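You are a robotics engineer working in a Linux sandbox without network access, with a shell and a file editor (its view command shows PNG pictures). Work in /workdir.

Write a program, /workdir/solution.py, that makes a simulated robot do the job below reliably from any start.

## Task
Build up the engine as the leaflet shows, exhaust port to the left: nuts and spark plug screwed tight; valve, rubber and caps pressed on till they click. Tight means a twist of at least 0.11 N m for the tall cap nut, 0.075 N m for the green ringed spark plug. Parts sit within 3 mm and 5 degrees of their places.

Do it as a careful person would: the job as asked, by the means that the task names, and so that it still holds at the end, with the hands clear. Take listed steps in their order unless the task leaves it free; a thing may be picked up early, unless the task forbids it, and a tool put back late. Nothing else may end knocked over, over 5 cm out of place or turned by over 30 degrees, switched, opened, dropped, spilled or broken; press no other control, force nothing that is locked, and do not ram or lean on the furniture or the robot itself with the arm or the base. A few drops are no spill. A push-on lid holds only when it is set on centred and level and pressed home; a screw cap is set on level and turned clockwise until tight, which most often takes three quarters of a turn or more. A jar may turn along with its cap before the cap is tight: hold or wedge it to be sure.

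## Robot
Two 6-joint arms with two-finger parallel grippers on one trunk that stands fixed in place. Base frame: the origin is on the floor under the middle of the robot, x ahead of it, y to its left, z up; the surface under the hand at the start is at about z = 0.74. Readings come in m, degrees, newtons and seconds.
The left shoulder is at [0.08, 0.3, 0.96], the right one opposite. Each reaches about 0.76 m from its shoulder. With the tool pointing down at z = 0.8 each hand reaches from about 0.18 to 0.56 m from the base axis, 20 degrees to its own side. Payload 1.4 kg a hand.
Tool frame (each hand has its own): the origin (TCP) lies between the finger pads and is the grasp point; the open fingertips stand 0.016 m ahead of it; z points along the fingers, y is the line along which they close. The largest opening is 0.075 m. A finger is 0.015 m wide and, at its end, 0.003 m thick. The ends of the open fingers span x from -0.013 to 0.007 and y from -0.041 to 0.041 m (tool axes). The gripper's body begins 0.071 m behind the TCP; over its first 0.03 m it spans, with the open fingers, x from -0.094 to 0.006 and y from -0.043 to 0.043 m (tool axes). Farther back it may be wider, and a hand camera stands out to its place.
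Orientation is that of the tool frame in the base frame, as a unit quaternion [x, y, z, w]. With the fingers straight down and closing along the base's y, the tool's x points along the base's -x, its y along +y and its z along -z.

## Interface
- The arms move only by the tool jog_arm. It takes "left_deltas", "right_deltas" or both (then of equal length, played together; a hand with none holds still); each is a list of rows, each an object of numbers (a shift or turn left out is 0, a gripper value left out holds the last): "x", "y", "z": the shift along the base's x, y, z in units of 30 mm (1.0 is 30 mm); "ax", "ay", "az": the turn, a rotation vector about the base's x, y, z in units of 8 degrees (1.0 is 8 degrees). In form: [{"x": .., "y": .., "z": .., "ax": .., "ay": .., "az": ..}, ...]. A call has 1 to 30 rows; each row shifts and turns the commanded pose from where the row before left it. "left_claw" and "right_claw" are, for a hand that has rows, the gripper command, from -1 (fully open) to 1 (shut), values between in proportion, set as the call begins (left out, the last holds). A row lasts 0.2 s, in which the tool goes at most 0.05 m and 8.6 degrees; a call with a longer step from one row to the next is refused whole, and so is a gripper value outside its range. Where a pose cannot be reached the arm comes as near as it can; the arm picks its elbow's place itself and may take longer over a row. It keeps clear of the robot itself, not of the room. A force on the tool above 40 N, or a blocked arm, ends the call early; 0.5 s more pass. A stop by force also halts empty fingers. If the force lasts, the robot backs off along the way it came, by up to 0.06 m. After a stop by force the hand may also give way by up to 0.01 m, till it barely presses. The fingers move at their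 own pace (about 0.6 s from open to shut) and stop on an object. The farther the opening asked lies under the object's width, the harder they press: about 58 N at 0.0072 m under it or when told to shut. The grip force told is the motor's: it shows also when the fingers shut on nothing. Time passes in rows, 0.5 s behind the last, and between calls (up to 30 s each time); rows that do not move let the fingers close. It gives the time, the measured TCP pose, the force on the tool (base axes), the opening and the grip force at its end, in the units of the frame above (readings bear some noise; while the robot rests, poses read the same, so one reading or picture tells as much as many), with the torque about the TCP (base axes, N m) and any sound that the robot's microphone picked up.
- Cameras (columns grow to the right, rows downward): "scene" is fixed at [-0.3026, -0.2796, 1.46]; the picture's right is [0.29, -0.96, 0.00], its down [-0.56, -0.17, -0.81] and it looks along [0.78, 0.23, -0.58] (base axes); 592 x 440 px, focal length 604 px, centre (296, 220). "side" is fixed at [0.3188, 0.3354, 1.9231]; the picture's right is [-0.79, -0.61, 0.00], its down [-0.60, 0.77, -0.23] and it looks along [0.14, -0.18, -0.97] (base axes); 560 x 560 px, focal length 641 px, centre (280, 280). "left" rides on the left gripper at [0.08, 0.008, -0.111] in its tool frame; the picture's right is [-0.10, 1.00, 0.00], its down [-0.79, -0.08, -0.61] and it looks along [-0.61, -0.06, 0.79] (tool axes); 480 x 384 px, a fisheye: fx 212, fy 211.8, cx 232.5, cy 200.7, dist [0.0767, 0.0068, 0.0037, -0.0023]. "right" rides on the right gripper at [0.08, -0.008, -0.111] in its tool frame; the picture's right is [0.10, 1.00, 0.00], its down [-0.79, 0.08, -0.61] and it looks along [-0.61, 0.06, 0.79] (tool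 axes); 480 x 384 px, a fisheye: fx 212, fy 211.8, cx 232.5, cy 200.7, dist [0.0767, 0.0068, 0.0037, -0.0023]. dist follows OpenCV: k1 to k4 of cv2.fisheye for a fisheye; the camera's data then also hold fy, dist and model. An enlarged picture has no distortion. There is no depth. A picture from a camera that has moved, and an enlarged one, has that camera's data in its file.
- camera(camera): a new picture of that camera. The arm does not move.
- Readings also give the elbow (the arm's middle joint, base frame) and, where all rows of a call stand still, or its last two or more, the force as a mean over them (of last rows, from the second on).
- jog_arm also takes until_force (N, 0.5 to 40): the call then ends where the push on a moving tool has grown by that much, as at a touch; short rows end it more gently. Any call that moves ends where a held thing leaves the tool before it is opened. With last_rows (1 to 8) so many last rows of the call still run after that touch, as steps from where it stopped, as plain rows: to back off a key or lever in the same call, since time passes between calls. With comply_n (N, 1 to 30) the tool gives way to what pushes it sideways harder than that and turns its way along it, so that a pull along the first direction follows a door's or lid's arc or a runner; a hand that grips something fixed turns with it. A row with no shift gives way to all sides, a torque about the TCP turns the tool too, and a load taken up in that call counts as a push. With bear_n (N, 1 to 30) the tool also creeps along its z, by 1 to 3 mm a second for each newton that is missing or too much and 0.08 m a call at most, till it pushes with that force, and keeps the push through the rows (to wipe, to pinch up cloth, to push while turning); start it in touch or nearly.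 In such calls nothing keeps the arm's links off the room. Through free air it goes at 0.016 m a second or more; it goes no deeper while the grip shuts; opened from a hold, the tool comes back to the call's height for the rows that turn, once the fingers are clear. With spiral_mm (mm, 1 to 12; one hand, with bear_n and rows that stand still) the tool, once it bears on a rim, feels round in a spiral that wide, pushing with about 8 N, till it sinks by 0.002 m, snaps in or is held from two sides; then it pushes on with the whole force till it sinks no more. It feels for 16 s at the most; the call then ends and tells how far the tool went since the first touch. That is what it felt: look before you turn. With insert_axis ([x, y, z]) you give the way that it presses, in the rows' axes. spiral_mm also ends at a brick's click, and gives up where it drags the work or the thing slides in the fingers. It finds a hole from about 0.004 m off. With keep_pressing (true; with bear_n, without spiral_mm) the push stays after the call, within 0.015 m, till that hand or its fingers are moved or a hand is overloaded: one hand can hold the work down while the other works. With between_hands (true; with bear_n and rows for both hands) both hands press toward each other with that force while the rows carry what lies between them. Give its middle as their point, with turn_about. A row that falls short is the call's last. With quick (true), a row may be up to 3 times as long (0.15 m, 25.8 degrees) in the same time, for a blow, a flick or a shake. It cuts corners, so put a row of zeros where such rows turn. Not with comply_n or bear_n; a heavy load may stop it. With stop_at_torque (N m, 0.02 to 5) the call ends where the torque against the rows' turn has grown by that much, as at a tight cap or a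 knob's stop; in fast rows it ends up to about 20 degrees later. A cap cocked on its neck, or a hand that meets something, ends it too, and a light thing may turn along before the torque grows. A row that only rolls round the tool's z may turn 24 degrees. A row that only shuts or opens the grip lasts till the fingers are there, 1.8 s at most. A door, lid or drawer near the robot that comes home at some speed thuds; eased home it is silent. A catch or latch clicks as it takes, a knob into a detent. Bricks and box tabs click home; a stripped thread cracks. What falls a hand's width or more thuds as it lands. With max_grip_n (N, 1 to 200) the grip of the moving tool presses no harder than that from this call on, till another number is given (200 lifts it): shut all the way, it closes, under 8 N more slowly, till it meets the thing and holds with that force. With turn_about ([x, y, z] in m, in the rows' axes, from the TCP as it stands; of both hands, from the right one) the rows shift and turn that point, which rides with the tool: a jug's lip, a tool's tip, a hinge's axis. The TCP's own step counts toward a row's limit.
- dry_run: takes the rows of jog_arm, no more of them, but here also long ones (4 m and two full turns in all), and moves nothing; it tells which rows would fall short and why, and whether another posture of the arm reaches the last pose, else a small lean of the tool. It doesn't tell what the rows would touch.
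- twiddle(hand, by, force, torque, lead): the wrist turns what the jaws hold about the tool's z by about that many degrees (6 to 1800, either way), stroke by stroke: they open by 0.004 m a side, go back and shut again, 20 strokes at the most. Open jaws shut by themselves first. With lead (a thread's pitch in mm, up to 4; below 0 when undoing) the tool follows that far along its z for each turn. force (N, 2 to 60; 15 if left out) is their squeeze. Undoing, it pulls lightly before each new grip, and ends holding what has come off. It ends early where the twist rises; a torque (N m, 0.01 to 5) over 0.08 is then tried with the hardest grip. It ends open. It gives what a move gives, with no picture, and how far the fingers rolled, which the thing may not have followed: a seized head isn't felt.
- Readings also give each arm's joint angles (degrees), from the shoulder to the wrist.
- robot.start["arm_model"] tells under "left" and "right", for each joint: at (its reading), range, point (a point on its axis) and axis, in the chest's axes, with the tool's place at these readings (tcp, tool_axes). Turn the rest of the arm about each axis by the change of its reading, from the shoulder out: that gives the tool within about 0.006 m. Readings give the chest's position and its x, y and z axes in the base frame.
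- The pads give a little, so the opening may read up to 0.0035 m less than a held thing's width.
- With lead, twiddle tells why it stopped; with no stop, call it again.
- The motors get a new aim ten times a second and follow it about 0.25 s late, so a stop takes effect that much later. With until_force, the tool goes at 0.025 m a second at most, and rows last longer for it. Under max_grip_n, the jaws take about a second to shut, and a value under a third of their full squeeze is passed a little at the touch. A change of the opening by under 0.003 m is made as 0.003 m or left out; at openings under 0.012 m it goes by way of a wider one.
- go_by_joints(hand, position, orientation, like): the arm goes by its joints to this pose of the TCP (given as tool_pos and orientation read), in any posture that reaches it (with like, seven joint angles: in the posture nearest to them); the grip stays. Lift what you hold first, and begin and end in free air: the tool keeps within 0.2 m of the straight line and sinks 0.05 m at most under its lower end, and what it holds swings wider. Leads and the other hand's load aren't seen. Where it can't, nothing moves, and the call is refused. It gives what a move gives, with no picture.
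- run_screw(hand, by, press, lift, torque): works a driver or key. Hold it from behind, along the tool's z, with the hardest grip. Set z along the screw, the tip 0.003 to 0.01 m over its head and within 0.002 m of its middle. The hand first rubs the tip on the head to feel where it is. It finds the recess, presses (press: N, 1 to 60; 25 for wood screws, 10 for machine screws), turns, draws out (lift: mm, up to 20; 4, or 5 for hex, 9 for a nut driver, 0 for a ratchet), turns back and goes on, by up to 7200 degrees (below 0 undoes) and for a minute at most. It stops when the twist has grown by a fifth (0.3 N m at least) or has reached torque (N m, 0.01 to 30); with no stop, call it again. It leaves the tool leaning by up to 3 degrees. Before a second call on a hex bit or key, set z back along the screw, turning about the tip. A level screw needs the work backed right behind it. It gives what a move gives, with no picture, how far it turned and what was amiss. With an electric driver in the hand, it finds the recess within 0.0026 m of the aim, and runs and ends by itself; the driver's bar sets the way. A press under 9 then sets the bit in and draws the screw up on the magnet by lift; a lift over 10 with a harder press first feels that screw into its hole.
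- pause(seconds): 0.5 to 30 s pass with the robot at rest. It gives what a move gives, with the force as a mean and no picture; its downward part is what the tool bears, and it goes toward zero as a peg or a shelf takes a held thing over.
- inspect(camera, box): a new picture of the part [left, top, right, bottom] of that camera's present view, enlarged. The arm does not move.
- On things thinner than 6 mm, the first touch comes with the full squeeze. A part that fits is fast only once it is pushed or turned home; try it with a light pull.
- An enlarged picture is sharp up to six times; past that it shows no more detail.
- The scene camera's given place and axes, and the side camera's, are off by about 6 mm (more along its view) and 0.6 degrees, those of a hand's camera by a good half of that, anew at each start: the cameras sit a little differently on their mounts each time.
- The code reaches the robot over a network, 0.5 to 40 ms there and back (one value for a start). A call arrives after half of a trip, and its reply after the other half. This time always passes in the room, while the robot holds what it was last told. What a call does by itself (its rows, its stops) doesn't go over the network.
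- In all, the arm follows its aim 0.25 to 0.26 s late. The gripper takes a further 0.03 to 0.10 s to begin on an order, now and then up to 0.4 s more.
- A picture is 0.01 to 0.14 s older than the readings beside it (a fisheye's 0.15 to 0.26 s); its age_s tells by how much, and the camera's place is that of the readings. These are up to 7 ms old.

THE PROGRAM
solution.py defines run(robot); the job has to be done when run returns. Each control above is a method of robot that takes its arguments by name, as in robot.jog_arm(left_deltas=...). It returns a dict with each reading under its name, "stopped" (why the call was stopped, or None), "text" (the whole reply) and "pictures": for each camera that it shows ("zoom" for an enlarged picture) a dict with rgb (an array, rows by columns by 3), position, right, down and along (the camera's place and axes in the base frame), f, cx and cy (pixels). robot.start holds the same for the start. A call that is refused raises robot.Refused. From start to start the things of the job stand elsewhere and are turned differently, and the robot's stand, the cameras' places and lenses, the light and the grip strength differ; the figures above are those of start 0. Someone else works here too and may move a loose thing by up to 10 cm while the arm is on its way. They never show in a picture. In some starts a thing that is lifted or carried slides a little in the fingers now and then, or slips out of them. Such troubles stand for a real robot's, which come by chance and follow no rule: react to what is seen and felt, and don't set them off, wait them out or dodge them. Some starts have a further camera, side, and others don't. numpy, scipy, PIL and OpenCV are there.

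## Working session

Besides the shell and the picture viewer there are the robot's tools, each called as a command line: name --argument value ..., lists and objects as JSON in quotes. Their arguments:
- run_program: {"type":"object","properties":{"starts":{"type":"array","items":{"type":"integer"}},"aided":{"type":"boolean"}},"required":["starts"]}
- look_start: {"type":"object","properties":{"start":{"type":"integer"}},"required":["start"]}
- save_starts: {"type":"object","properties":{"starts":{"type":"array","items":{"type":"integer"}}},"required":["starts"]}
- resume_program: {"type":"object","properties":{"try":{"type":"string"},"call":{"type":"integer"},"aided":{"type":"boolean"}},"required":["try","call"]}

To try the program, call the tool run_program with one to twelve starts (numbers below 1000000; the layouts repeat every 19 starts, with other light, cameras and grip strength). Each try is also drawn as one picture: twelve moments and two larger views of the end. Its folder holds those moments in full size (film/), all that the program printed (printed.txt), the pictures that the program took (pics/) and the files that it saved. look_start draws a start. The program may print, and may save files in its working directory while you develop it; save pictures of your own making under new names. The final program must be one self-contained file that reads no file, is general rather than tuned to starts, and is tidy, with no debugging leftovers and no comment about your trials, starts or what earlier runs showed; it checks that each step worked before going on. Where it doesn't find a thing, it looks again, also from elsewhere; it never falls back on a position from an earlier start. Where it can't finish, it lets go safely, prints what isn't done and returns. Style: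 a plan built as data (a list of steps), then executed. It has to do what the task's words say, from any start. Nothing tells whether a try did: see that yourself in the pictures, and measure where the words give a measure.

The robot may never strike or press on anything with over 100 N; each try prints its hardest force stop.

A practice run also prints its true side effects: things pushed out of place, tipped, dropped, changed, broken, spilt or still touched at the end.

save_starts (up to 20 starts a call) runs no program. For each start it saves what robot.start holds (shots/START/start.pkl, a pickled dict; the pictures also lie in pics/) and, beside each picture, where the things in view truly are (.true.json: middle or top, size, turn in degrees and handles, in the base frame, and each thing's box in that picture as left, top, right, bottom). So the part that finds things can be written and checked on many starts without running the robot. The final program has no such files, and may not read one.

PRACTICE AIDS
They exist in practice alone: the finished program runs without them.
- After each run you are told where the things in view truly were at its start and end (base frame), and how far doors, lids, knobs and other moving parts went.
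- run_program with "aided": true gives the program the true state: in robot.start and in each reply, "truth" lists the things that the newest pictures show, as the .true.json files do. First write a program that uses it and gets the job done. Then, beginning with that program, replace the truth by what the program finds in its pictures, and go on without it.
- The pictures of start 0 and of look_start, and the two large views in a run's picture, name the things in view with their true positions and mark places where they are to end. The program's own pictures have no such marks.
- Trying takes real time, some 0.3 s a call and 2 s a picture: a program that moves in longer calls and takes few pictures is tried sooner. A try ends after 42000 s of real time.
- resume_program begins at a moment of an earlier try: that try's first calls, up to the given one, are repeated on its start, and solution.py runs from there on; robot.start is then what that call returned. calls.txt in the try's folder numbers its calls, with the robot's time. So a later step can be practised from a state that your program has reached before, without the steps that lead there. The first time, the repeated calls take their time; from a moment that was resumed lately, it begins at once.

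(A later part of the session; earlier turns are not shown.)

```bash
cd /workdir; cat src/a_geometry.py; cat dev/snaps.py
```

```text
import collections
import functools
import itertools
import math

import cv2
import numpy as np
from scipy.spatial import ConvexHull
from scipy.spatial.transform import Rotation

cv2.setNumThreads(1)

MM = 1e-3
DEG = math.pi / 180
TABLE = 0.74
X, Y, Z = np.eye(3)


class Trouble(Exception):
    """A step did not come out as it should."""


# ---------------------------------------------------------------- geometry

def unit(v):
    return v / np.maximum(np.linalg.norm(v, axis=-1, keepdims=True), 1e-12)


def norm(v):
    return float(np.linalg.norm(v))


def wrap(angle, period=2 * math.pi):
    return (angle + period / 2) % period - period / 2


def rot(vector):
    return cv2.Rodrigues(np.asarray(vector, float))[0]


def rotvec(matrix):
    return Rotation.from_matrix(matrix).as_rotvec()


def pose(position=(0, 0, 0), matrix=None):
    T = np.eye(4)
    T[:3, 3] = position
    if matrix is not None:
        T[:3, :3] = matrix
    return T


def turn(axis, angle):
    return pose(matrix=rot(np.asarray(axis, float) * angle))


def inv(T):
    return pose(-T[:3, :3].T @ T[:3, 3], T[:3, :3].T)


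def apply(T, points):
    return np.asarray(points, float) @ T[:3, :3].T + T[:3, 3]


def shifted(T, by):
    return pose(T[:3, 3] + by, T[:3, :3])


def about(point, matrix):
    """The motion that turns everything round a point."""
    return pose(point - matrix @ point, matrix)


def nudge(T, step):
    """T moved by a shift and a turn given in its own axes."""
    return T @ pose(step[:3], rot(step[3:]))


def between(A, B):
    """The step, in A's axes, that nudges A to B."""
    D = inv(A) @ B
    return np.r_[D[:3, 3], rotvec(D[:3, :3])]


def gap(A, B):
    """The shift and the turn from A to B, in base axes."""
    return np.r_[B[:3, 3] - A[:3, 3], rotvec(B[:3, :3] @ A[:3, :3].T)]


def blend(A, B, share):
    step = gap(A, B) * share
    return pose(A[:3, 3] + step[:3], rot(step[3:]) @ A[:3, :3])


def swing(a, b):
    """The least turn that takes direction a to direction b."""
    axis = np.cross(a, b)
    return rot(unit(axis) * math.atan2(norm(axis), float(np.dot(a, b))))


def angle(a, b):
    return math.atan2(norm(np.cross(a, b)), float(np.dot(a, b)))


def heading(v):
    return math.atan2(v[1], v[0])


def compass(yaw):
    return np.array([math.cos(yaw), math.sin(yaw), 0.0])


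def polygon(radius, corners, phase=0.0):
    a = phase + np.arange(corners) * 2 * math.pi / corners
    return radius * np.c_[np.cos(a), np.sin(a)]


def rounded(width, depth, radius, steps=4):
    """The outline of a rectangle with round corners."""
    points = []
    for k, (sx, sy) in enumerate([(1, 1), (-1, 1), (-1, -1), (1, -1)]):
        a = (k + np.linspace(0, 1, steps + 1 if radius else 1)) * math.pi / 2
        points.append(np.c_[sx * (width / 2 - radius) + radius * np.cos(a),
                            sy * (depth / 2 - radius) + radius * np.sin(a)])
    return np.vstack(points)


def level(outline, z):
    return np.c_[outline, np.full(len(outline), float(z))]


def at(x=0.0, y=0.0, z=0.0, axis=Z):
    """A place in a shape (mm), with its z along the given axis."""
    return pose((x, y, z), swing(Z, np.asarray(axis, float)))


HERE = at()


class Shape:
    """A rigid thing, drawn in mm: its sharp edges, its round flanks and convex solids with colours."""

    def __init__(self, spacing):
        self.spacing = spacing
        self.edge_list, self.flank_list, self.hulls, self.colours = [], [], [], []
        self.bore, self.floors = 0.0, []

    def count(self, length, least=1):
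        return max(least, round(length / self.spacing))

    def line(self, a, b, place=HERE):
        a, b = apply(place, [a, b])
        n = self.count(norm(b - a))
        share = (np.arange(n)[:, None] + 0.5) / n
        self.edge_list.append(np.c_[(a + share * (b - a)) * MM, np.tile(unit(b - a), (n, 1))])

    def loop(self, outline, z, place=HERE):
        points = level(outline, z)
        for a, b in zip(points, np.roll(points, -1, 0)):
            self.line(a, b, place)

    def ring(self, radius, z, place=HERE):
        circle = polygon(1.0, self.count(2 * math.pi * radius, 12), 0.1)
        along = level(circle @ [[0, 1], [-1, 0]], 0) @ place[:3, :3].T
        self.edge_list.append(np.c_[apply(place, level(circle * radius, z)) * MM, along])

    def flank(self, low, high, place=HERE):
        """The outline of a cone between two (radius, z) pairs; it depends on the viewpoint."""
        n = self.count(abs(high[1] - low[1]))
        share = (np.arange(n) + 0.5) / n
        radius, z = (low[k] + share * (high[k] - low[k]) for k in (0, 1))
        slope = (high[0] - low[0]) / (high[1] - low[1])
        self.flank_list.append(np.c_[apply(place, np.outer(z, Z)) * MM, np.tile(place[:3, 2], (n, 1)),
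                                     radius * MM, np.full(n, slope)])

    def solid(self, points, colour, place=HERE):
        self.hulls.append(apply(place, points) * MM)
        self.colours.append(colour)

    def box(self, low, high, colour, place=HERE):
        self.solid(list(itertools.product(*zip(low, high))), colour, place)

    def plank(self, width, depth, low, high, colour, place=HERE):
        """A block on which other things may rest."""
        self.prism(rounded(width, depth, 0), low, high, colour, place)
        self.floors.append(np.array([*place[:2, 3], width / 2, depth / 2, high]) * MM)

    def lathe(self, profile, colour, place=HERE, rings=None):
        """A convex turned piece through (radius, z) pairs."""
        for k, (radius, z) in enumerate(profile):
            if rings is None or k in rings:
                self.ring(radius, z, place)
        for low, high in zip(profile, profile[1:]):
            if abs(high[1] - low[1]) > 2.2:
                self.flank(low, high, place)
        self.solid(np.vstack([level(polygon(r, 16), z) for r, z in profile]), colour, place)

    def prism(self, outline, low, high, colour, place=HERE, loops=(0, 1), uprights=True):
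        for k in loops:
            self.loop(outline, (low, high)[k], place)
        if uprights:
            for x, y in outline:
                self.line((x, y, low), (x, y, high), place)
        self.solid(np.vstack([level(outline, low), level(outline, high)]), colour, place)

    def slab(self, width, depth, radius, low, high, colour, place=HERE, loops=(0, 1)):
        """A block with round upright corners."""
        self.prism(rounded(width, depth, radius), low, high, colour, place, loops, uprights=False)
        if high - low > 4:
            for x, y in rounded(width - 2 * radius, depth - 2 * radius, 0):
                self.flank((radius, low), (radius, high), place @ at(x, y))

    def finish(self):
        self.edges = np.vstack(self.edge_list + [np.zeros((0, 6))])
        self.flanks = np.vstack(self.flank_list + [np.zeros((0, 8))])
        faces = []
        for points in self.hulls:
            planes = ConvexHull(points).equations
            faces.append(planes[np.unique(planes.round(4) + 0.0, axis=0, return_index=True)[1]])
        self.planes = np.vstack(faces).astype(np.float32)
        self.first = np.cumsum([0] + [len(f) for f in faces[:-1]])
        self.corners = np.vstack(self.hulls)
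        self.low, self.high = self.corners.min(0), self.corners.max(0)
        self.middle = (self.low + self.high) / 2
        skin = np.vstack([self.corners, self.edges[:, :3]])
        skin = skin[np.unique(np.round(skin / self.spacing / (3 * MM)), axis=0, return_index=True)[1]]
        self.skin = np.c_[skin, np.zeros(len(skin))]
        self.radius = float(np.linalg.norm(self.corners - self.middle, axis=1).max())
        return self

    def outline(self, eye):
        """Points and directions of all edges that may show from the eye, and which of them exist."""
        centre, axis = self.flanks[:, :3], self.flanks[:, 3:6]
        radius, slope = self.flanks[:, 6:7], self.flanks[:, 7:8]
        up = np.sum((eye - centre) * axis, 1, keepdims=True)
        out = eye - centre - up * axis
        far = np.linalg.norm(out, axis=1, keepdims=True) + 1e-9
        cosine = (radius + slope * up) / far
        exists = np.abs(cosine[:, 0]) < 0.97
        sine = np.sqrt(1 - np.minimum(cosine ** 2, 1))
        radial = [cosine * out / far + sign * sine * np.cross(axis, out / far) for sign in (1, -1)]
        points = np.vstack([self.edges[:, :3]] + [centre + radius * r for r in radial])
        along = np.vstack([self.edges[:, 3:]] + [unit(axis + slope * r) for r in radial])
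        return points, along, np.r_[np.ones(len(self.edges), bool), exists, exists]

    def entry(self, eye, points, grow):
        """For each ray from the eye to a point and each solid: the share of the way at which it enters."""
        start = self.planes[:, :3] @ eye.astype(np.float32) + self.planes[:, 3] - np.float32(grow)
        rate = self.planes[:, :3] @ (points - eye).T.astype(np.float32)
        rate[np.abs(rate) < 1e-9] = 1e-9
        share = -start[:, None] / rate
        enter = np.maximum.reduceat(np.where(rate < 0, share, np.float32(0)), self.first)
        leave = np.minimum.reduceat(np.where(rate > 0, share, np.float32(1e9)), self.first)
        return np.where(enter < leave, enter, np.inf)

    def hides(self, eye, points, grow):
        way = points - eye
        share = np.clip(way @ (self.middle - eye) / np.sum(way * way, 1), 0, 1)
        near = np.linalg.norm(eye + share[:, None] * way - self.middle, axis=1) < self.radius + 2 * max(grow, 0)
        hidden = np.zeros(len(points), bool)
        if near.any():
            hidden[near] = self.entry(eye, points[near], grow).min(0) < 1
        return hidden

    def distance(self, points):
        """About how far each point is outside the shape; below zero inside it."""
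        heights = self.planes[:, :3] @ points.T.astype(np.float32) + self.planes[:, 3:]
        outside = np.maximum.reduceat(heights, self.first).min(0)
        return np.maximum(outside, self.bore * MM - np.hypot(*points[:, :2].T)) if self.bore else outside

    def gap(self, points, radii):
        """The least gap to a set of balls; gaps over 4 cm are only rough."""
        far = np.linalg.norm(points - np.clip(points, self.low, self.high), axis=1) - radii
        near = far < 0.04
        if near.any():
            far[near] = np.maximum(self.distance(points[near]) - radii[near], np.where(far[near] > 0, far[near], -1))
        return float(far.min())


"""offline access to snapshots: for s in Snaps(run).of('line_up'): e,a,k=s.load(); e.line_up(*a,**k)"""
import glob,pickle,io,zlib,sys,os
for _f in sorted(glob.glob('/workdir/src/[a-z]*_*.py')): exec(compile(open(_f).read(),_f,'exec'))
OFFLINE=True
exec(open('/workdir/dev/harness.py').read())
sys.path.insert(0,"/workdir/dev")
SHOWN=[]
def show(view,bodies,name='',covers=()):
    im=(255*(view.rgb[...,::-1]/255.)**(1/1.3)).astype(np.uint8).copy()
    for k,b in enumerate(bodies):
        n,p,a=visible(view,b,covers,300,border=0)
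        for u,v in view.project(apply(b.world(),p)): cv2.circle(im,(int(round(u*4)),int(round(v*4))),3,[(0,255,0),(255,255,0),(255,0,255),(0,255,255)][k%4],-1,cv2.LINE_AA,2)
    cv2.putText(im,f'{ROBOT.n} {name}',(4,14),0,.5,(0,255,255),1);SHOWN.append(im)
def sheet(cols=4,scale=.8,ims=None):
    ims=[cv2.resize(i,(int(480*scale),)*2,interpolation=cv2.INTER_AREA) for i in (SHOWN if ims is None else ims)];ims+=[ims[0]*0]*(-len(ims)%cols)
    cv2.imwrite('/tmp/a.png',np.vstack([np.hstack(ims[k:k+cols]) for k in range(0,len(ims),cols)]))
def record(*a): pass
def checkpoint(*a): pass
def _all(path):
    out=[]
    with open(path,'rb') as f:
        while 1:
            try: out.append(pickle.load(f))
            except EOFError: return out
class Played:
    class Refused(Exception): pass
    def __init__(s,run,n): s.run,s.n=run,n
    def __getattr__(s,k):
        def call(**a):
            s.n+=1;kind,r=s.run.replies[s.n]
            if kind!=k: raise StopIteration(f'{s.n}: {kind} was called, not {k}')
            r=dict(r)
            if k=='inspect': r['pictures']={'zoom':{**r['pictures']['zoom'],'rgb':s.run.picture(s.n)}}
            return r
        return call
class Run:
    def __init__(s,name):
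        s.dir=sorted(glob.glob(f'/workdir/runs/{name}' if '_' in str(name) else f'/workdir/runs/{name}_*'))[0];s.name=os.path.basename(s.dir)
        s.replies={n:(k,r) for n,k,r in _all(s.dir+'/replies.pkl')};s.snaps=_all(s.dir+'/snaps.pkl');s.shapes=[]
        for d in _all(s.dir+'/shapes.pkl'): o=Shape.__new__(Shape);o.__dict__.update(d);s.shapes.append(o)
    def picture(s,n):
        if not hasattr(s,'files'):
            f=sorted(glob.glob(s.dir+'/pics/*_zoom.png'),key=lambda f:int(os.path.basename(f).split('_')[0]));ns=[k for k in sorted(s.replies) if s.replies[k][0]=='inspect']
            s.files=dict(zip(ns[::-1],f[::-1]))
        return cv2.imread(s.files[n])[...,::-1].copy()
    def of(s,*tags): return [x for x in s.snaps if x[0] in tags]
    def at(s,n,tag=None): return [x for x in s.snaps if x[1]<n and tag in (None,x[0])][-1]
    def load(s,x):
        global ROBOT
        ROBOT=Played(s,x[1]);names=_named();names['ROBOT']=ROBOT
        class U(pickle.Unpickler):
            def persistent_load(u,k): return (np.zeros(k[1],np.uint8) if k[0]=='blank' else s.shapes[k[1]]) if isinstance(k,tuple) else names[k]
        e,(a,k)=U(io.BytesIO(zlib.decompress(x[3]))).load()
        if 'upgrade' in globals(): upgrade(e)
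        return e,a,k
    def redo(s,x):
        e,a,k=s.load(x);return e,a,getattr(e,x[0])(*a,**k)
```

```bash
cd /workdir; cat src/g_parts.py
```

```text
# ---------------------------------------------------------------- the parts, and how they may be held

ANY_LEAN, ALL_ROUND, STEEP = range(-96, 102, 6), range(-176, 181, 8), range(-24, 66, 6)


def pinch(centre, across, width, reach, leans, cost=0.0):
    """Holds that close along a line through a part (mm), with the fingertips reaching so far past it.

    A lean is the tool's angle from the part's axis; above zero the hand's camera is on the low side."""
    holds = []
    for lean in leans:
        R = stance(heading(across) - math.pi / 2, lean * DEG)
        position = np.array(centre) - R @ [min(2.4 - 0.8 * reach, 0), 0, 16 - reach]
        holds.append((pose(position * MM, R), width * MM, cost))
    return holds


def round_pinch(height, width, reach, cost=0.0, leans=ANY_LEAN):
    return pinch((0, 0, height), Y, width, reach, leans, cost)


def end_pinch(length, reach):
    """Holds on the two ends of a part that lies."""
    middle = Z * length / 2
    return [(about(middle * MM, rot(X * way * math.pi / 2)) @ T, width, cost)
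            for T, width, cost in pinch(middle, Y, length, reach, [0], 0.3) for way in (1, -1)]


def blade_span(R, line, height):
    """Where a finger's two edges are along a level line, so high over its lowest corner, and that corner's z (mm)."""
    blade = np.array([(FINGER_EDGE, 0, -59), (FINGER_EDGE, 0, 16)] + [(x, 0, z) for z, x in FINGER[:, :2]]) @ R.T
    along, z = blade @ line, blade[:, 2]
    low = z.argmin()
    return [np.interp(z[low] + height, z[edge], along[edge]) for edge in (slice(low, None, -1), slice(low, None))], z[low]


def disc_pinch(width, depth, leans, cost):
    """Holds on the rim of a disc, with the fingers' lowest corner so deep under its lower face (mm)."""
    holds = []
    for lean in leans:
        R = stance(0.0, lean * DEG)
        ends, lowest = blade_span(R, X, depth + 1.25)
        holds.append((pose(np.array([-np.mean(ends), 0, -depth - lowest]) * MM, R), width * MM, cost))
    return holds


def fin_pinch(x, end):
    """Holds on the end of one of the head's fins, which stands at this x and reaches to this y (mm)."""
    return [(shifted(turn(Z, math.pi / 2) @ T, np.array([x, overlap - end, 0]) * MM), width, cost)
            for overlap, height, cost in ((11, 13.5, 0), (7, 13.5, 0.8), (11, 17, 1))
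            for T, width, _ in disc_pinch(3, -height, range(30, 66, 3), 0)]


def wall_pinch(bore, outside, top, depth, sides, leans, wedging=0.0):
    """Holds with one finger in a bore and one outside, their lowest corner so deep under the top (mm).

    The finger is a blade whose middle slants by 21 degrees; the further that is from upright, the more the bore's
    rim wedges it out."""
    holds = []
    for side, way, lean in itertools.product(sides, (1, -1), leans):
        out = compass(side * DEG)
        R = stance(heading(way * out) - math.pi / 2, lean * DEG)
        ends, lowest = blade_span(R, np.cross(out, Z), depth)
        inner = math.sqrt(bore ** 2 - ((ends[0] - ends[1]) / 2) ** 2)
        position = out * (inner + outside) / 2 - np.cross(out, Z) * np.mean(ends) + Z * (top - depth - lowest)
        slant = abs(lean - 21)
        holds.append((pose(position * MM, R), (outside - inner) * MM, slant / 60 + wedging * max(slant - 12, 0) ** 2))
    return holds


def gasket_pinch(bore, outside):
    """Holds on the wall of a gasket: deep ones for the rack, and shallow ones in case it lies on the bare bench."""
    shallow = wall_pinch(bore, outside, 0.75, 0, [0], range(-12, 40, 6))
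    return wall_pinch(bore, outside, 0.75, 5.5, [0], STEEP) + [(T, width, 12 + cost) for T, width, cost in shallow]


def tipped(shape, tilt, spin=0.0):
    """The pose of a shape that is spun, then tipped over by so many degrees, and set down on the origin."""
    R = rot(Y * tilt * DEG) @ rot(Z * spin * DEG)
    return pose([*-(R @ shape.middle)[:2], -(shape.corners @ R[2]).min()], R)


MARGINS = (7 * MM, 4.5 * MM, 3 * MM)


class Sort:
    """A sort of thing: its shape, how many turns about z leave it the same (0 if round), and its colours.

    It may lie in each of its rests (tilt and spin), or lean on something at one of its slants. With a lift,
    it may lie that much higher, on something that it hides. After each of its twin turns it looks much the same."""

    def __init__(self, name, shape, order, hues, count=1, rests=((0, 0),), slants=(), lift=0.0, twins=()):
        self.name, self.shape, self.order, self.hues, self.count, self.lift = name, shape, order, hues, count, lift
        self.rests = [tipped(shape, *rest) for rest in rests]
        self.twins = [about(shape.middle * Z, rot(np.array(twin) * DEG)) for twin in twins]
        self.slants = [tipped(shape, tilt, 30) for tilt in slants]

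    def turned(self, rest, step):
        order = self.order if abs(rest[2, 2]) > 0.99 else 1
        return [turn(Z, yaw) @ rest for yaw in (np.arange(0, 2 * math.pi / order - 0.01, step) if order else [0.0])]


class Kind(Sort):
    """A sort of part. Its frame has z up as it sits in the engine, and the origin at its lower end.

    Its drags are holds that serve only to slide it over the bench."""

    def __init__(self, name, shape, order, hues, holds, grip, weight=0.0, drags=(), **more):
        super().__init__(name, shape, order, hues, **more)
        self.grip, self.weight = grip, weight
        self.spins = poses_of(np.zeros(3), turns(2, np.arange(order or 24) * 2 * math.pi / (order or 24)))
        self.ups = np.vstack([(rest @ self.spins)[:, 2, :3] for rest in self.rests])
        self.holds, self.widths, self.costs = (np.array(column) for column in zip(*holds, *drags))
        self.drags = np.arange(len(self.holds)) >= len(holds)
        balls = hand_balls(self.widths.min() + 2 * MARGINS[-1])
        ways = np.array([rot(X * a) @ (x, 0, z) for a in (-0.5, -0.1, 0.1, 0.5) for x, z in polygon(1.0, 72)])
        self.extremes = balls[np.unique((ways @ balls[:, :3].T + balls[:, 3]).argmax(1))]


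GREY, YELLOW, WOOD = ["grey"], ["yellow", "wood"], ["wood"]
SLANTS = (66, 78, 102, 114, 126)
QUARTERS, FLIP = [90 * Z, 180 * Z, 270 * Z], [180 * X]

BLOCK = Sort("block", block_shape(), 1, WOOD, twins=QUARTERS)
BOARD = Sort("board", board_shape(), 1, WOOD, twins=[180 * Z])
RACK = Sort("rack", rack_shape(), 2, WOOD)
LEAFLET = Sort("leaflet", leaflet_shape(), 1, GREY)

OIL_CAP = Kind("oil cap", oil_cap_shape(), 0, YELLOW,
               round_pinch(17, 26, 5, 0, ALL_ROUND) + round_pinch(14.5, 26, 3, 0.8, ALL_ROUND) + end_pinch(24.2, 3), 40,
               rests=[(0, 0), (180, 0), (90, 0)], slants=(60,), twins=FLIP)
VALVE = Kind("valve", valve_shape(), 2, GREY,
             pinch((0, 0, 30.5), Y, 48, 4, ANY_LEAN) + pinch((0, 0, 30.5), X, 44, 4, ANY_LEAN, 0.3)
             + [hold for a in range(0, 180, 15) for hold in pinch((0, 0, 41), compass(a * DEG), 26, 3, STEEP, 0.5)],
             40, rests=[(0, 0), (52.4, 0), (72.9, 90), (180, 0)], twins=[90 * Z])
RUBBER = Kind("rubber", rubber_shape(), 0, GREY, round_pinch(21, 36.7, 7) + round_pinch(15, 36.7, 3, 0.5, ALL_ROUND), 30,
              rests=[(0, 0), (180, 0), (90, 0)], twins=FLIP)
DOWEL = Kind("dowel", dowel_shape(), 0, GREY, round_pinch(10.5, 10, 4.5) + round_pinch(10, 10, 2, 0.6, ALL_ROUND)
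             + end_pinch(16, 2), 40,
             count=2, rests=[(0, 0), (90, 0)])
BASE_GASKET = Kind("base gasket", gasket_shape(86, 26.6, 5.4, "green"), 4, ["green"],
                   gasket_pinch(26.6, 43), 20, lift=0.014)
BARREL = Kind("barrel", barrel_shape(True), 1, GREY,
              wall_pinch(21.2, 47, 74, 13.5, range(0, 360, 90), range(0, 61, 3), 0.04)
              + wall_pinch(21.2, 61.5, 74, 13.5, range(45, 360, 90), range(0, 61, 3), 0.04), 200, 6.3, twins=QUARTERS)
HEAD_GASKET = Kind("head gasket", gasket_shape(80, 22, 4, "copper"), 4, ["copper"],
                   gasket_pinch(22, 40), 20, lift=0.014)
HEAD = Kind("head", head_shape(), 2, GREY, pinch((0, 0, 27), X, 33.2, 9, STEEP), 200, 3.0, twins=[90 * Z],
            drags=fin_pinch(0, 46) + fin_pinch(43, 40) + fin_pinch(-43, 40))
WASHER = Kind("washer", washer_shape(), 0, YELLOW, disc_pinch(16, 3.5, STEEP, 0) + disc_pinch(16, 1.5, STEEP, 0.4)
              + disc_pinch(16, -0.4, STEEP, 1.2), 40, count=4)
NUT = Kind("nut", nut_shape(), 0, GREY, round_pinch(19, 15, 3) + round_pinch(13, 15, 2.5, 0.5, ALL_ROUND)
           + round_pinch(6, 15, 2.5, 0.8, ALL_ROUND) + end_pinch(26, 2), 40,
           count=4, rests=[(0, 0), (90, 30)], slants=SLANTS, twins=FLIP)
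PLUG = Kind("plug", plug_shape(), 0, GREY, round_pinch(46, 12, 4) + round_pinch(56, 12, 3, 0.6, ALL_ROUND)
            + round_pinch(24.5, 23, 3, 0.6, ALL_ROUND), 200,
            rests=[(90, 30), (98, 30)], slants=(0, 20, 40, *SLANTS))
PLUG_CAP = Kind("plug cap", plug_cap_shape(), 0, ["scarlet", "red"], round_pinch(27, 21, 5) + round_pinch(18, 21, 3, 0.5, ALL_ROUND)
                + end_pinch(46, 3), 40,
                rests=[(0, 0), (90, 0)], slants=SLANTS, twins=FLIP)

BARE_BARREL, PORT = barrel_shape(False), port_shape(Shape(1.5))

# How a part is screwed: the fingers take it so high, reach so far past its axis and rise so far to clear it (mm),
# open so wide and grip so hard; it sinks by its pitch at each turn, and it is tight when they feel this much more
# twist than before.
Thread = collections.namedtuple("Thread", "height reach rise opening grip pitch twist")
THREADS = {NUT: Thread(22, 3.5, 16, 0.026, 22, 1.05 * MM, 0.11), PLUG: Thread(48, 4, 28, 0.028, 30, 1.05 * MM, 0.09)}
STRIDE = 7.5 * DEG
PRESS_OPENINGS = {VALVE: 0.019, RUBBER: 0.028}
STRADDLE = 0.016
ATTEMPTS = 8


class Part(Body):
    fuzz = 0.8

    def __init__(self, kind, T):
        super().__init__(kind.name, kind.shape, T)
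        self.kind, self.fitted, self.shunned = kind, False, 0.0

    def place(self, T):
        self.T = T.copy() if self.parent is None else inv(self.parent.world()) @ T

    def over(self, T):
        """A pose for it, but spun as it is now if it is round."""
        return T if self.kind.order else pose(T[:3, 3], swing(self.world()[:3, 2], T[:3, 2]) @ self.world()[:3, :3])

    def spun_to(self, T):
        """Its pose in its parent's frame, but spun like another such pose if it is round."""
        return self.T if self.kind.order else pose(self.T[:3, 3], swing(T[:3, 2], self.T[:3, 2]) @ T[:3, :3])

    def spun(self, motions):
        """These motions, and for a six-sided part also those that spin it."""
        T = self.world()
        spins = (0, 15, 30, 45) if self.kind in (NUT, PLUG) else (0,)
        return [motion @ about(T[:3, 3], rot(T[:3, 2] * a * DEG)) for motion in motions for a in spins]

    def rested(self, room):
        """Its pose, but set down flat on what is under it if it nearly is."""
        ups = self.kind.ups @ self.T[:3, :3].T
        up = ups[ups[:, 2].argmax()]
        T = room.dropped(self.shape, about(self.centre(), swing(up, Z)) @ self.T)
        return T if angle(up, Z) < 14 * DEG and abs(apply(T, self.shape.middle) - self.centre())[2] < 6 * MM else self.T

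    def hand_over(self, parent):
        self.T = self.world() if parent is None else inv(parent.world()) @ self.world()
        self.parent = parent


# ---------------------------------------------------------------- planning a move

HOVER = 0.035
REGRASP_COST = 2.5
SPAN = np.repeat([1, 0.04], 3)  # weights that make one length of a shift and a turn


def exit_way(T):
    """The most upward way in the plane of the fingers."""
    return unit(Z - T[..., 2:3, 1] * T[..., :3, 1])


def strain(q, room):
    """How awkward these postures are."""
    cost = 2 * np.exp(-np.maximum(room, 0) / (8 * DEG)) + 0.1 * (q[:, 5] / 1.5) ** 2 + 0.15 * (q[:, 4] - math.pi / 2) ** 2
    return np.where(room > 2 * DEG, cost, np.inf)


def skews_by(yaws, rolls):
    return np.array([about(0.012 * Z, rot(np.array([a, 0, b]) * DEG)) for a in yaws for b in rolls])


STRAIGHT, ASKEW = skews_by([0], [0]), skews_by(range(-45, 46, 15), range(-30, 31, 15))


class Station:
    """The ways in which one arm can hold a part at one pose, and what each costs.

    With skews, the fingers may close askew, so that the part has to turn to them. If the arm has the part
    already, that hold is the only one."""

    def __init__(self, arm, part, T, rise=HOVER, taking=True, extra=None, skews=STRAIGHT, dragging=False):
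        self.arm, self.part, self.kind, self.T, self.taking = arm, part, part.kind, T, taking
        kind = part.kind
        holds, self.widths, self.leeway = kind.holds, kind.widths, 0.0
        costs = np.where(kind.drags == dragging, kind.costs + part.shunned, np.inf)
        if arm.load is part:
            holds, self.widths, costs, self.leeway = inv(part.T)[None], [arm.opening + MM], np.zeros(1), 1.0 * MM
        self.poses = (T @ kind.spins[:, None] @ holds[:, None, None] @ skews).reshape(len(holds), -1, 4, 4)
        self.skews = np.tile(skews, (len(kind.spins), 1, 1))
        self.askew = np.linalg.norm(rotvec(self.skews[:, :3, :3]), axis=1)
        self.rise = rise * exit_way(self.poses)
        self.costs, self.openings = np.full(self.poses.shape[:2], np.inf), np.zeros(self.poses.shape[:2])
        low = (self.poses[..., 2, :3] @ kind.extremes[:, :3].T - kind.extremes[:, 3]).min(-1)
        low += self.poses[..., 2, 3] - TABLE + self.leeway
        able = (low > 0) & (np.abs(self.poses[..., 2, 1]) < 0.66) & (costs[:, None] < np.inf)
        poses = self.poses[able]
        q, room = arm.linkage.readings(poses)
        room = np.minimum(room, arm.linkage.readings(poses_of(poses[:, :3, 3] + self.rise[able], poses[:, :3, :3]))[1])
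        self.costs[able] = (strain(q, room) + np.exp(-low[able] / (1.5 * MM)) + 6 * poses[:, 2, 1] ** 2
                            + (0 if extra is None else extra(arm, poses)))
        self.costs += costs[:, None] / 2 + self.askew / (12 * DEG)

    def screen(self):
        """Rule out at once the holds in which the hand is plainly inside something."""
        for hold, width in enumerate(self.widths):
            able = np.flatnonzero(np.isfinite(self.costs[hold]))
            balls = hand_balls(width + 2 * MARGINS[-1])
            balls = carried(self.poses[hold, able], np.vstack([balls[:-len(PALM_BALLS):5], balls[-len(PALM_BALLS):]]))
            self.costs[hold, able[self.arm.room.touching(balls, [self.part])]] = np.inf
        return self

    def check(self, hold, spin):
        """Add what the things round about cost."""
        T, best, askew = self.poses[hold, spin], np.inf, self.askew[spin] > 0
        path = self.arm.linkage.readings(np.array([shifted(T, k * self.rise[hold, spin]) for k in (0, 0.3, 1)]))[0]
        shut = min(self.arm.room.clearance(carried(T, hand_balls(self.widths[hold])), [self.part], table=False),
                   self.arm.apart(path, FOLDED) - 0.005)
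        for margin in (11 * MM,) * int(askew) + MARGINS if self.taking else MARGINS[-1:]:
            opening = min(self.widths[hold] + 2 * margin, MOST_OPEN)
            balls = carried(T, hand_balls(opening))
            least = min(shut, self.arm.clearance(path, opening, [] if askew else [self.part], table=False)) + self.leeway
            if least > 0 and (balls[:, 2] - balls[:, 3]).min() + self.leeway > TABLE:
                cost = 2 * math.exp(-least / (2.5 * MM)) + self.taking * max(MARGINS[0] - margin, 0) * 120
                if cost < best:
                    best, self.openings[hold, spin] = cost, opening
            if least > 6 * MM or least < -9 * MM:
                break
        if best < np.inf:
            best += (1.5 if self.taking else 3) * self.hidden(T, self.rise[hold, spin])
        self.costs[hold, spin] += best
        self.openings[hold, spin] = max(self.openings[hold, spin], MM)

    def hidden(self, T, rise):
        """The share of the part that other things hide from the hand's camera, shortly before the hand is at a pose."""
        room, eye = self.arm.room, apply(T, self.arm.mount[:3, 3])
        ring = apply(self.T, self.kind.shape.middle) + level(polygon(0.5 * self.kind.shape.radius, 5), 0)
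        covers = [body for body in room.bodies if body is not self.part] + [room.trunk]
        gate = max(norm(rise) - 0.022, 0) * unit(rise)
        sights = [(eye + rise, ring), (eye + 0.4 * rise, ring)] if self.taking else [(eye + gate, ring + gate)]
        return np.mean([~unhidden(*sight, covers) for sight in sights])

    def confirm(self, hold):
        """Check the best spin for a hold against the things round about. Tells whether it already was."""
        spin = int(self.costs[hold].argmin())
        known = self.openings[hold, spin] > 0
        if not known:
            self.check(hold, spin)
        return known

    def cheapest(self):
        """The best of the holds; None if there is none."""
        while self.costs.min() < np.inf:
            hold = int(self.costs.min(1).argmin())
            if self.confirm(hold):
                return hold
        return None

    def best(self):
        """How the part that the arm has is best spun here; None if it cannot be brought here."""
        return None if self.cheapest() is None else self.kind.spins[self.costs.argmin()]


def awkwardness(arms, part, T):
    """What the best hold on a part would cost, if it lay at a pose."""
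    stations = [Station(arm, part, T).screen() for arm in arms]
    return min([station.costs.min() for station in stations if station.cheapest() is not None], default=np.inf)


def fingertips(point, rolls=(0,)):
    """Poses of the hand in which the lowest edge of the fingertips is at a point."""
    R = stance(*(a.ravel() * DEG for a in np.meshgrid(range(0, 360, 15), range(0, 60, 6), rolls)))
    edge = (16 * Z - [FINGER_EDGE, 2.5, 0] * np.clip(4 * R[:, 2], -1, 1)) * MM
    return poses_of(point - (R @ edge[..., None])[..., 0], R)


def steepness(poses):
    return 2 * (1 + poses[:, 2, 2])


def best_touch(arms, poses, costs, opening, skip, rise=HOVER, shift=np.zeros(3)):
    """The arm and the pose, out of these, that are the best for touching something and then going on by a shift."""
    options = []
    for arm in arms:
        ways = [rise * exit_way(poses), 0.5 * rise * exit_way(poses), 0, shift / 2, shift]
        q, room = arm.linkage.readings(np.array([poses_of(poses[:, :3, 3] + way, poses[:, :3, :3]) for way in ways]))
        cost = costs + strain(q[2], room.min(0))
        options += [(cost[k], arm, poses[k], q[:, k]) for k in np.flatnonzero(cost < np.inf)]
    best = np.inf, None, None
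    for cost, arm, T, path in sorted(options, key=lambda option: option[0]):
        if cost > best[0]:
            break
        least = arm.clearance(path, opening, skip)
        if least > 0.3 * MM and cost + 2 * math.exp(-least / (2.5 * MM)) < best[0]:
            best = cost + 2 * math.exp(-least / (2.5 * MM)), arm, T
    return best[1:]


class Move:
    """One arm's way to take a part at one station and to put it down at another."""

    def __init__(self, source, target, hold):
        self.arm, self.final, self.hold, self.width = source.arm, not target.taking, hold, source.widths[hold]
        first, second = (int(station.costs[hold].argmin()) for station in (source, target))
        self.grasp, self.skew = inv(source.T) @ source.poses[hold, first], source.skews[first]
        self.opening, self.drag = source.openings[hold, first], source.kind.drags[hold]
        self.goal = target.poses[hold, second] @ inv(self.grasp @ inv(self.skew))


def on_bench(room, point):
    local = apply(inv(room.engine.T), point)[:2]
    return point[0] > 0.21 and np.all((local > np.add(BENCH[0], 0.025)) & (local < np.subtract(BENCH[1], 0.025)))


def free_spots(room, arms, part):
    """Places where a part may be put down: some for each arm, and some for both. Gaskets go on their rack."""
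    racks = [body for body in room.bodies if part.kind.lift and getattr(body, "kind", None) is RACK]
    others = [body for body in room.bodies if body is not part and body not in racks]
    spots = [apply(rack.T, (x, 0, part.kind.lift)) for rack in racks for x in np.linspace(-0.075, 0.075, 7)]
    spots = [(spot, min(body.shape.gap(apply(inv(body.world()), spot[None]), np.zeros(1)) for body in others) - 0.05) for spot in spots]
    if any(free > 0 for _, free in spots):
        return [(spot, free) for spot, free in spots if free > 0]
    grid = np.array(list(itertools.product(*(np.arange(a + 0.04, b - 0.04, 0.012) for a, b in zip(*BENCH)))))
    points = apply(room.engine.T, level(grid, 0))
    free = np.min([points @ wall[:3] + wall[3] for wall in room.walls] + [grid[:, 1] - BENCH[0][1] - 0.01], axis=0)
    for body in room.bodies:
        if body is not part:
            hull = ConvexHull(apply(body.world(), body.shape.corners)[:, :2]).equations
            free = np.minimum(free, (points[:, :2] @ hull[:, :2].T + hull[:, 2]).max(1))
    free -= part.shape.radius * 0.8
    reaches = [np.linalg.norm((points - arm.linkage.foot)[:, :2], axis=1) for arm in arms]
    unfit, spots = (free < 0.006) | (points[:, 0] < 0.2 + part.shape.radius), []
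    for reach in [np.max(reaches, 0), *reaches] * 5:
        worth = np.where(unfit | (reach > 0.66), -np.inf, np.minimum(free, 0.04) / 0.04 - ((reach - 0.42) / 0.17) ** 2)
        if worth.max() > -np.inf:
            spots.append((points[worth.argmax()], free[worth.argmax()]))
            unfit |= np.linalg.norm(points - spots[-1][0], axis=1) < 0.045
    return spots


def stopovers(room, arms, part):
    """Poses in which a part may be left between two holds, each with its cost. One that stands on its head
    may be let go so far tipped over that it falls on its side."""
    rests = part.kind.rests + [tipped(part.shape, 108)] * int(part.T[2, 2] < -0.9)
    for spot, free in free_spots(room, arms, part):
        for rest in rests:
            for T in part.kind.turned(rest, 30 * DEG):
                yield shifted(T, spot), REGRASP_COST + 2 * math.exp(-free / 0.015)


def way_down(arm):
    """The pose in which an arm best sets its load on the bench, however it holds it."""
    part, balls, options = arm.load, hand_balls(arm.opening + 2 * MARGINS[-1]), []
    for spot, free in free_spots(arm.room, [arm], part)[:6]:
        yaw, pitch, roll = (a.ravel() * DEG for a in np.meshgrid(range(-90, 91, 30), range(-30, 91, 8), range(-180, 180, 15)))
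        T = poses_of(np.zeros(3), stance(heading(spot - arm.linkage.foot) + yaw, pitch, roll))
        load = T @ part.T
        lowest = (load[:, 2, :3] @ part.shape.corners.T).min(1) + load[:, 2, 3]
        fall = np.maximum(lowest - (T[:, 2, :3] @ balls[:, :3].T - balls[:, 3]).min(1), 0)
        T[:, :3, 3] = spot - (load @ np.r_[part.shape.middle, 1])[:, :3] * [1, 1, 0] + np.outer(fall - lowest, Z)
        tilt = np.arccos(np.minimum(load[:, 2, :3] @ part.kind.ups.T, 1).max(1))
        cost = strain(*arm.linkage.readings(T)) + tilt / (8 * DEG) + fall / (3 * MM) + 2 * math.exp(-free / 0.015)
        options += [(cost[k], T[k]) for k in np.argsort(cost)[:60] if cost[k] < np.inf]
    for _, T in sorted(options, key=lambda option: option[0]):
        path, room = arm.linkage.readings(np.array([T, shifted(T, HOVER * Z)]))
        if room.min() > 2 * DEG and arm.clearance(path, arm.opening + 0.012, [part], table=False) > 2 * MM:
            return T @ part.T
    raise Trouble(f"there is no room to put the {part.name} down")


def cheapest_way(stations, tolls, goals, most):
    """The cheapest chain of moves from the first station of an arm to its goal, and its cost."""
    costs = np.array([[station.costs.min(1) for station in row] for row in stations])
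    while True:
        rested, layers, ends = np.r_[0, np.full(len(tolls) - 1, np.inf)], [], []
        for _ in range(most):
            taken = rested[:, None] + costs
            put = (taken.min(1)[:, None] + costs).transpose(1, 0, 2).reshape(len(tolls), -1)
            ends.append(taken.min(1) + [goal.costs.min(1) for goal in goals])
            layers.append((taken.argmin(1), put.argmin(1)))
            rested = put.min(1) + tolls
        if np.min(ends) == np.inf:
            return [], np.inf
        last, side, hold = np.unravel_index(np.argmin(ends), np.shape(ends))
        target, chain, sure = goals[side], [], True
        for layer in range(last, -1, -1):
            node = layers[layer][0][side, hold]
            chain.insert(0, (stations[side][node], target, hold))
            sure &= stations[side][node].confirm(hold) & target.confirm(hold)
            costs[side, node, hold] = stations[side][node].costs[hold].min()
            if target in stations[side]:
                costs[side, stations[side].index(target), hold] = target.costs[hold].min()
            if layer:
                side, hold = divmod(layers[layer - 1][1][node], costs.shape[2])
                target = stations[side][node]
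        if sure:
            return [Move(*link) for link in chain], float(np.min(ends))


def plan_moves(arms, part, goals):
    """The moves that bring a part to a goal: at once if that is easy, else by putting it down on the way."""
    stations = [[Station(arm, part, part.T).screen()] for arm in arms]
    moves, cost = cheapest_way(stations, [np.inf], goals, 1)
    if cost > REGRASP_COST + 1.5:
        stops = [(T, toll) for T, toll in stopovers(arms[0].room, arms, part) if norm(gap(T, part.T) * SPAN) > 0.015]
        tolls = [np.inf] + [toll for _, toll in stops]
        for arm, row in zip(arms, stations):
            row += [Station(arm, part, T) for T, _ in stops]
        moves, cost = cheapest_way(stations, tolls, goals, 4)
        if cost > 2 * REGRASP_COST + 3 and not part.shape.bore:
            for arm, row in zip(arms, stations):
                row[0] = Station(arm, part, part.T, skews=ASKEW).screen()
            moves, cost = cheapest_way(stations, tolls, goals, 4)
    return moves, cost


def plan_drag(arm, part):
    """The move by which an arm takes hold of a part to slide it, or None."""
    station = Station(arm, part, part.T, skews=skews_by(range(-42, 43, 7), range(-49, 50, 7)), dragging=True).screen()
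    hold = station.cheapest()
    return None if hold is None else Move(station, station, hold)


def plan_rake(arms, part):
    """The arm and the pose with which the fingertips rest on a part, and the shift that takes it into the open."""
    room, skin, options = arms[0].room, carried(part.T, part.shape.skin), []
    top = np.r_[part.centre()[:2], skin[:, 2].max()]
    least = min(room.clearance(skin + [0, 0, MM, 0], [part], table=False), MM) - MM
    for length, way in itertools.product((0.015, 0.025, 0.035, 0.05), level(polygon(1.0, 24), 0)):
        passed = skin + np.outer(np.linspace(0.2, 1, 5), np.r_[length * way, 0])[:, None] + [0, 0, MM, 0]
        T = room.dropped(part.shape, shifted(part.T, length * way))
        if room.clearance(passed, [part], table=False) > least and on_bench(room, T[:3, 3]):
            free = room.clearance(passed[-1], [part], table=False)
            options.append((min(awkwardness(arms, part, T), 9) + 3 * math.exp(-free / 0.01) + 20 * length, length * way))
    poses = fingertips(top, range(-90, 91, 30))
    for _, shift in sorted(options, key=lambda option: option[0]):
        arm, T = best_touch(arms, poses, steepness(poses) + abs(poses[:, 2, 1]), 0.0, [part], shift=shift)
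        if arm is not None:
            return arm, T, shift
    raise Trouble(f"no hand can get at the {part.name}")


def way_nearer(arm, part):
    """The motions that slide a part, which the hand has hold of, to an easy reach with its y towards the shoulder."""
    centre, shares, options = part.centre(), np.linspace(0, 1, 7)[1:], []
    rim = np.c_[level(np.vstack([polygon(0.05, 12), [0, 0]]), -0.002), np.full(13, 0.013)]
    for length, way in itertools.product(np.arange(0.03, 0.26, 0.02), level(polygon(1.0, 36), 0)):
        out = centre + length * way - arm.linkage.foot
        balls = rim + np.c_[centre + length * np.outer(np.linspace(0.2, 1, 9), way), np.zeros(9)][:, None]
        free = arm.room.clearance(balls, [part], table=False) if norm(out[:2]) < 0.72 else -1
        for twist in np.arange(-90, 91, 10) * DEG if free > 0 else ():
            askew = wrap(heading(part.T[:3, 1]) + twist - heading(out), math.pi)
            cost = ((norm(out[:2]) - 0.52) / 0.07) ** 2 + (askew / 0.5) ** 2 + twist ** 2 + 4 * length
            options.append((cost + 3 * math.exp(-free / 0.012), length * way, twist))
    for _, shift, twist in sorted(options, key=lambda option: option[0]):
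        motions = np.array([shifted(about(centre, rot(Z * twist * share)), shift * share) for share in shares])
        path, room = arm.postures(motions @ arm.hand.T)
        if room[0] > 0 and room[1:].min() > 4 * DEG and arm.clearance(path[1:], 0.02, [part], table=False) > 2 * MM:
            return motions
    raise Trouble(f"there is no room to slide the {part.name}")


def plan_aside(arms, part):
    """The move that takes a part to a free spot, or None."""
    stations = [[Station(arm, part, part.T).screen()] for arm in arms]
    ways = [(toll, *cheapest_way(stations, [np.inf], [Station(arm, part, T) for arm in arms], 1))
            for T, toll in stopovers(arms[0].room, arms, part) if norm(T[:3, 3] - part.T[:3, 3]) > 0.06]
    moves = min(ways, key=lambda way: way[0] + way[2], default=(0, [], 0))[1]
    return moves[0] if moves else None
```

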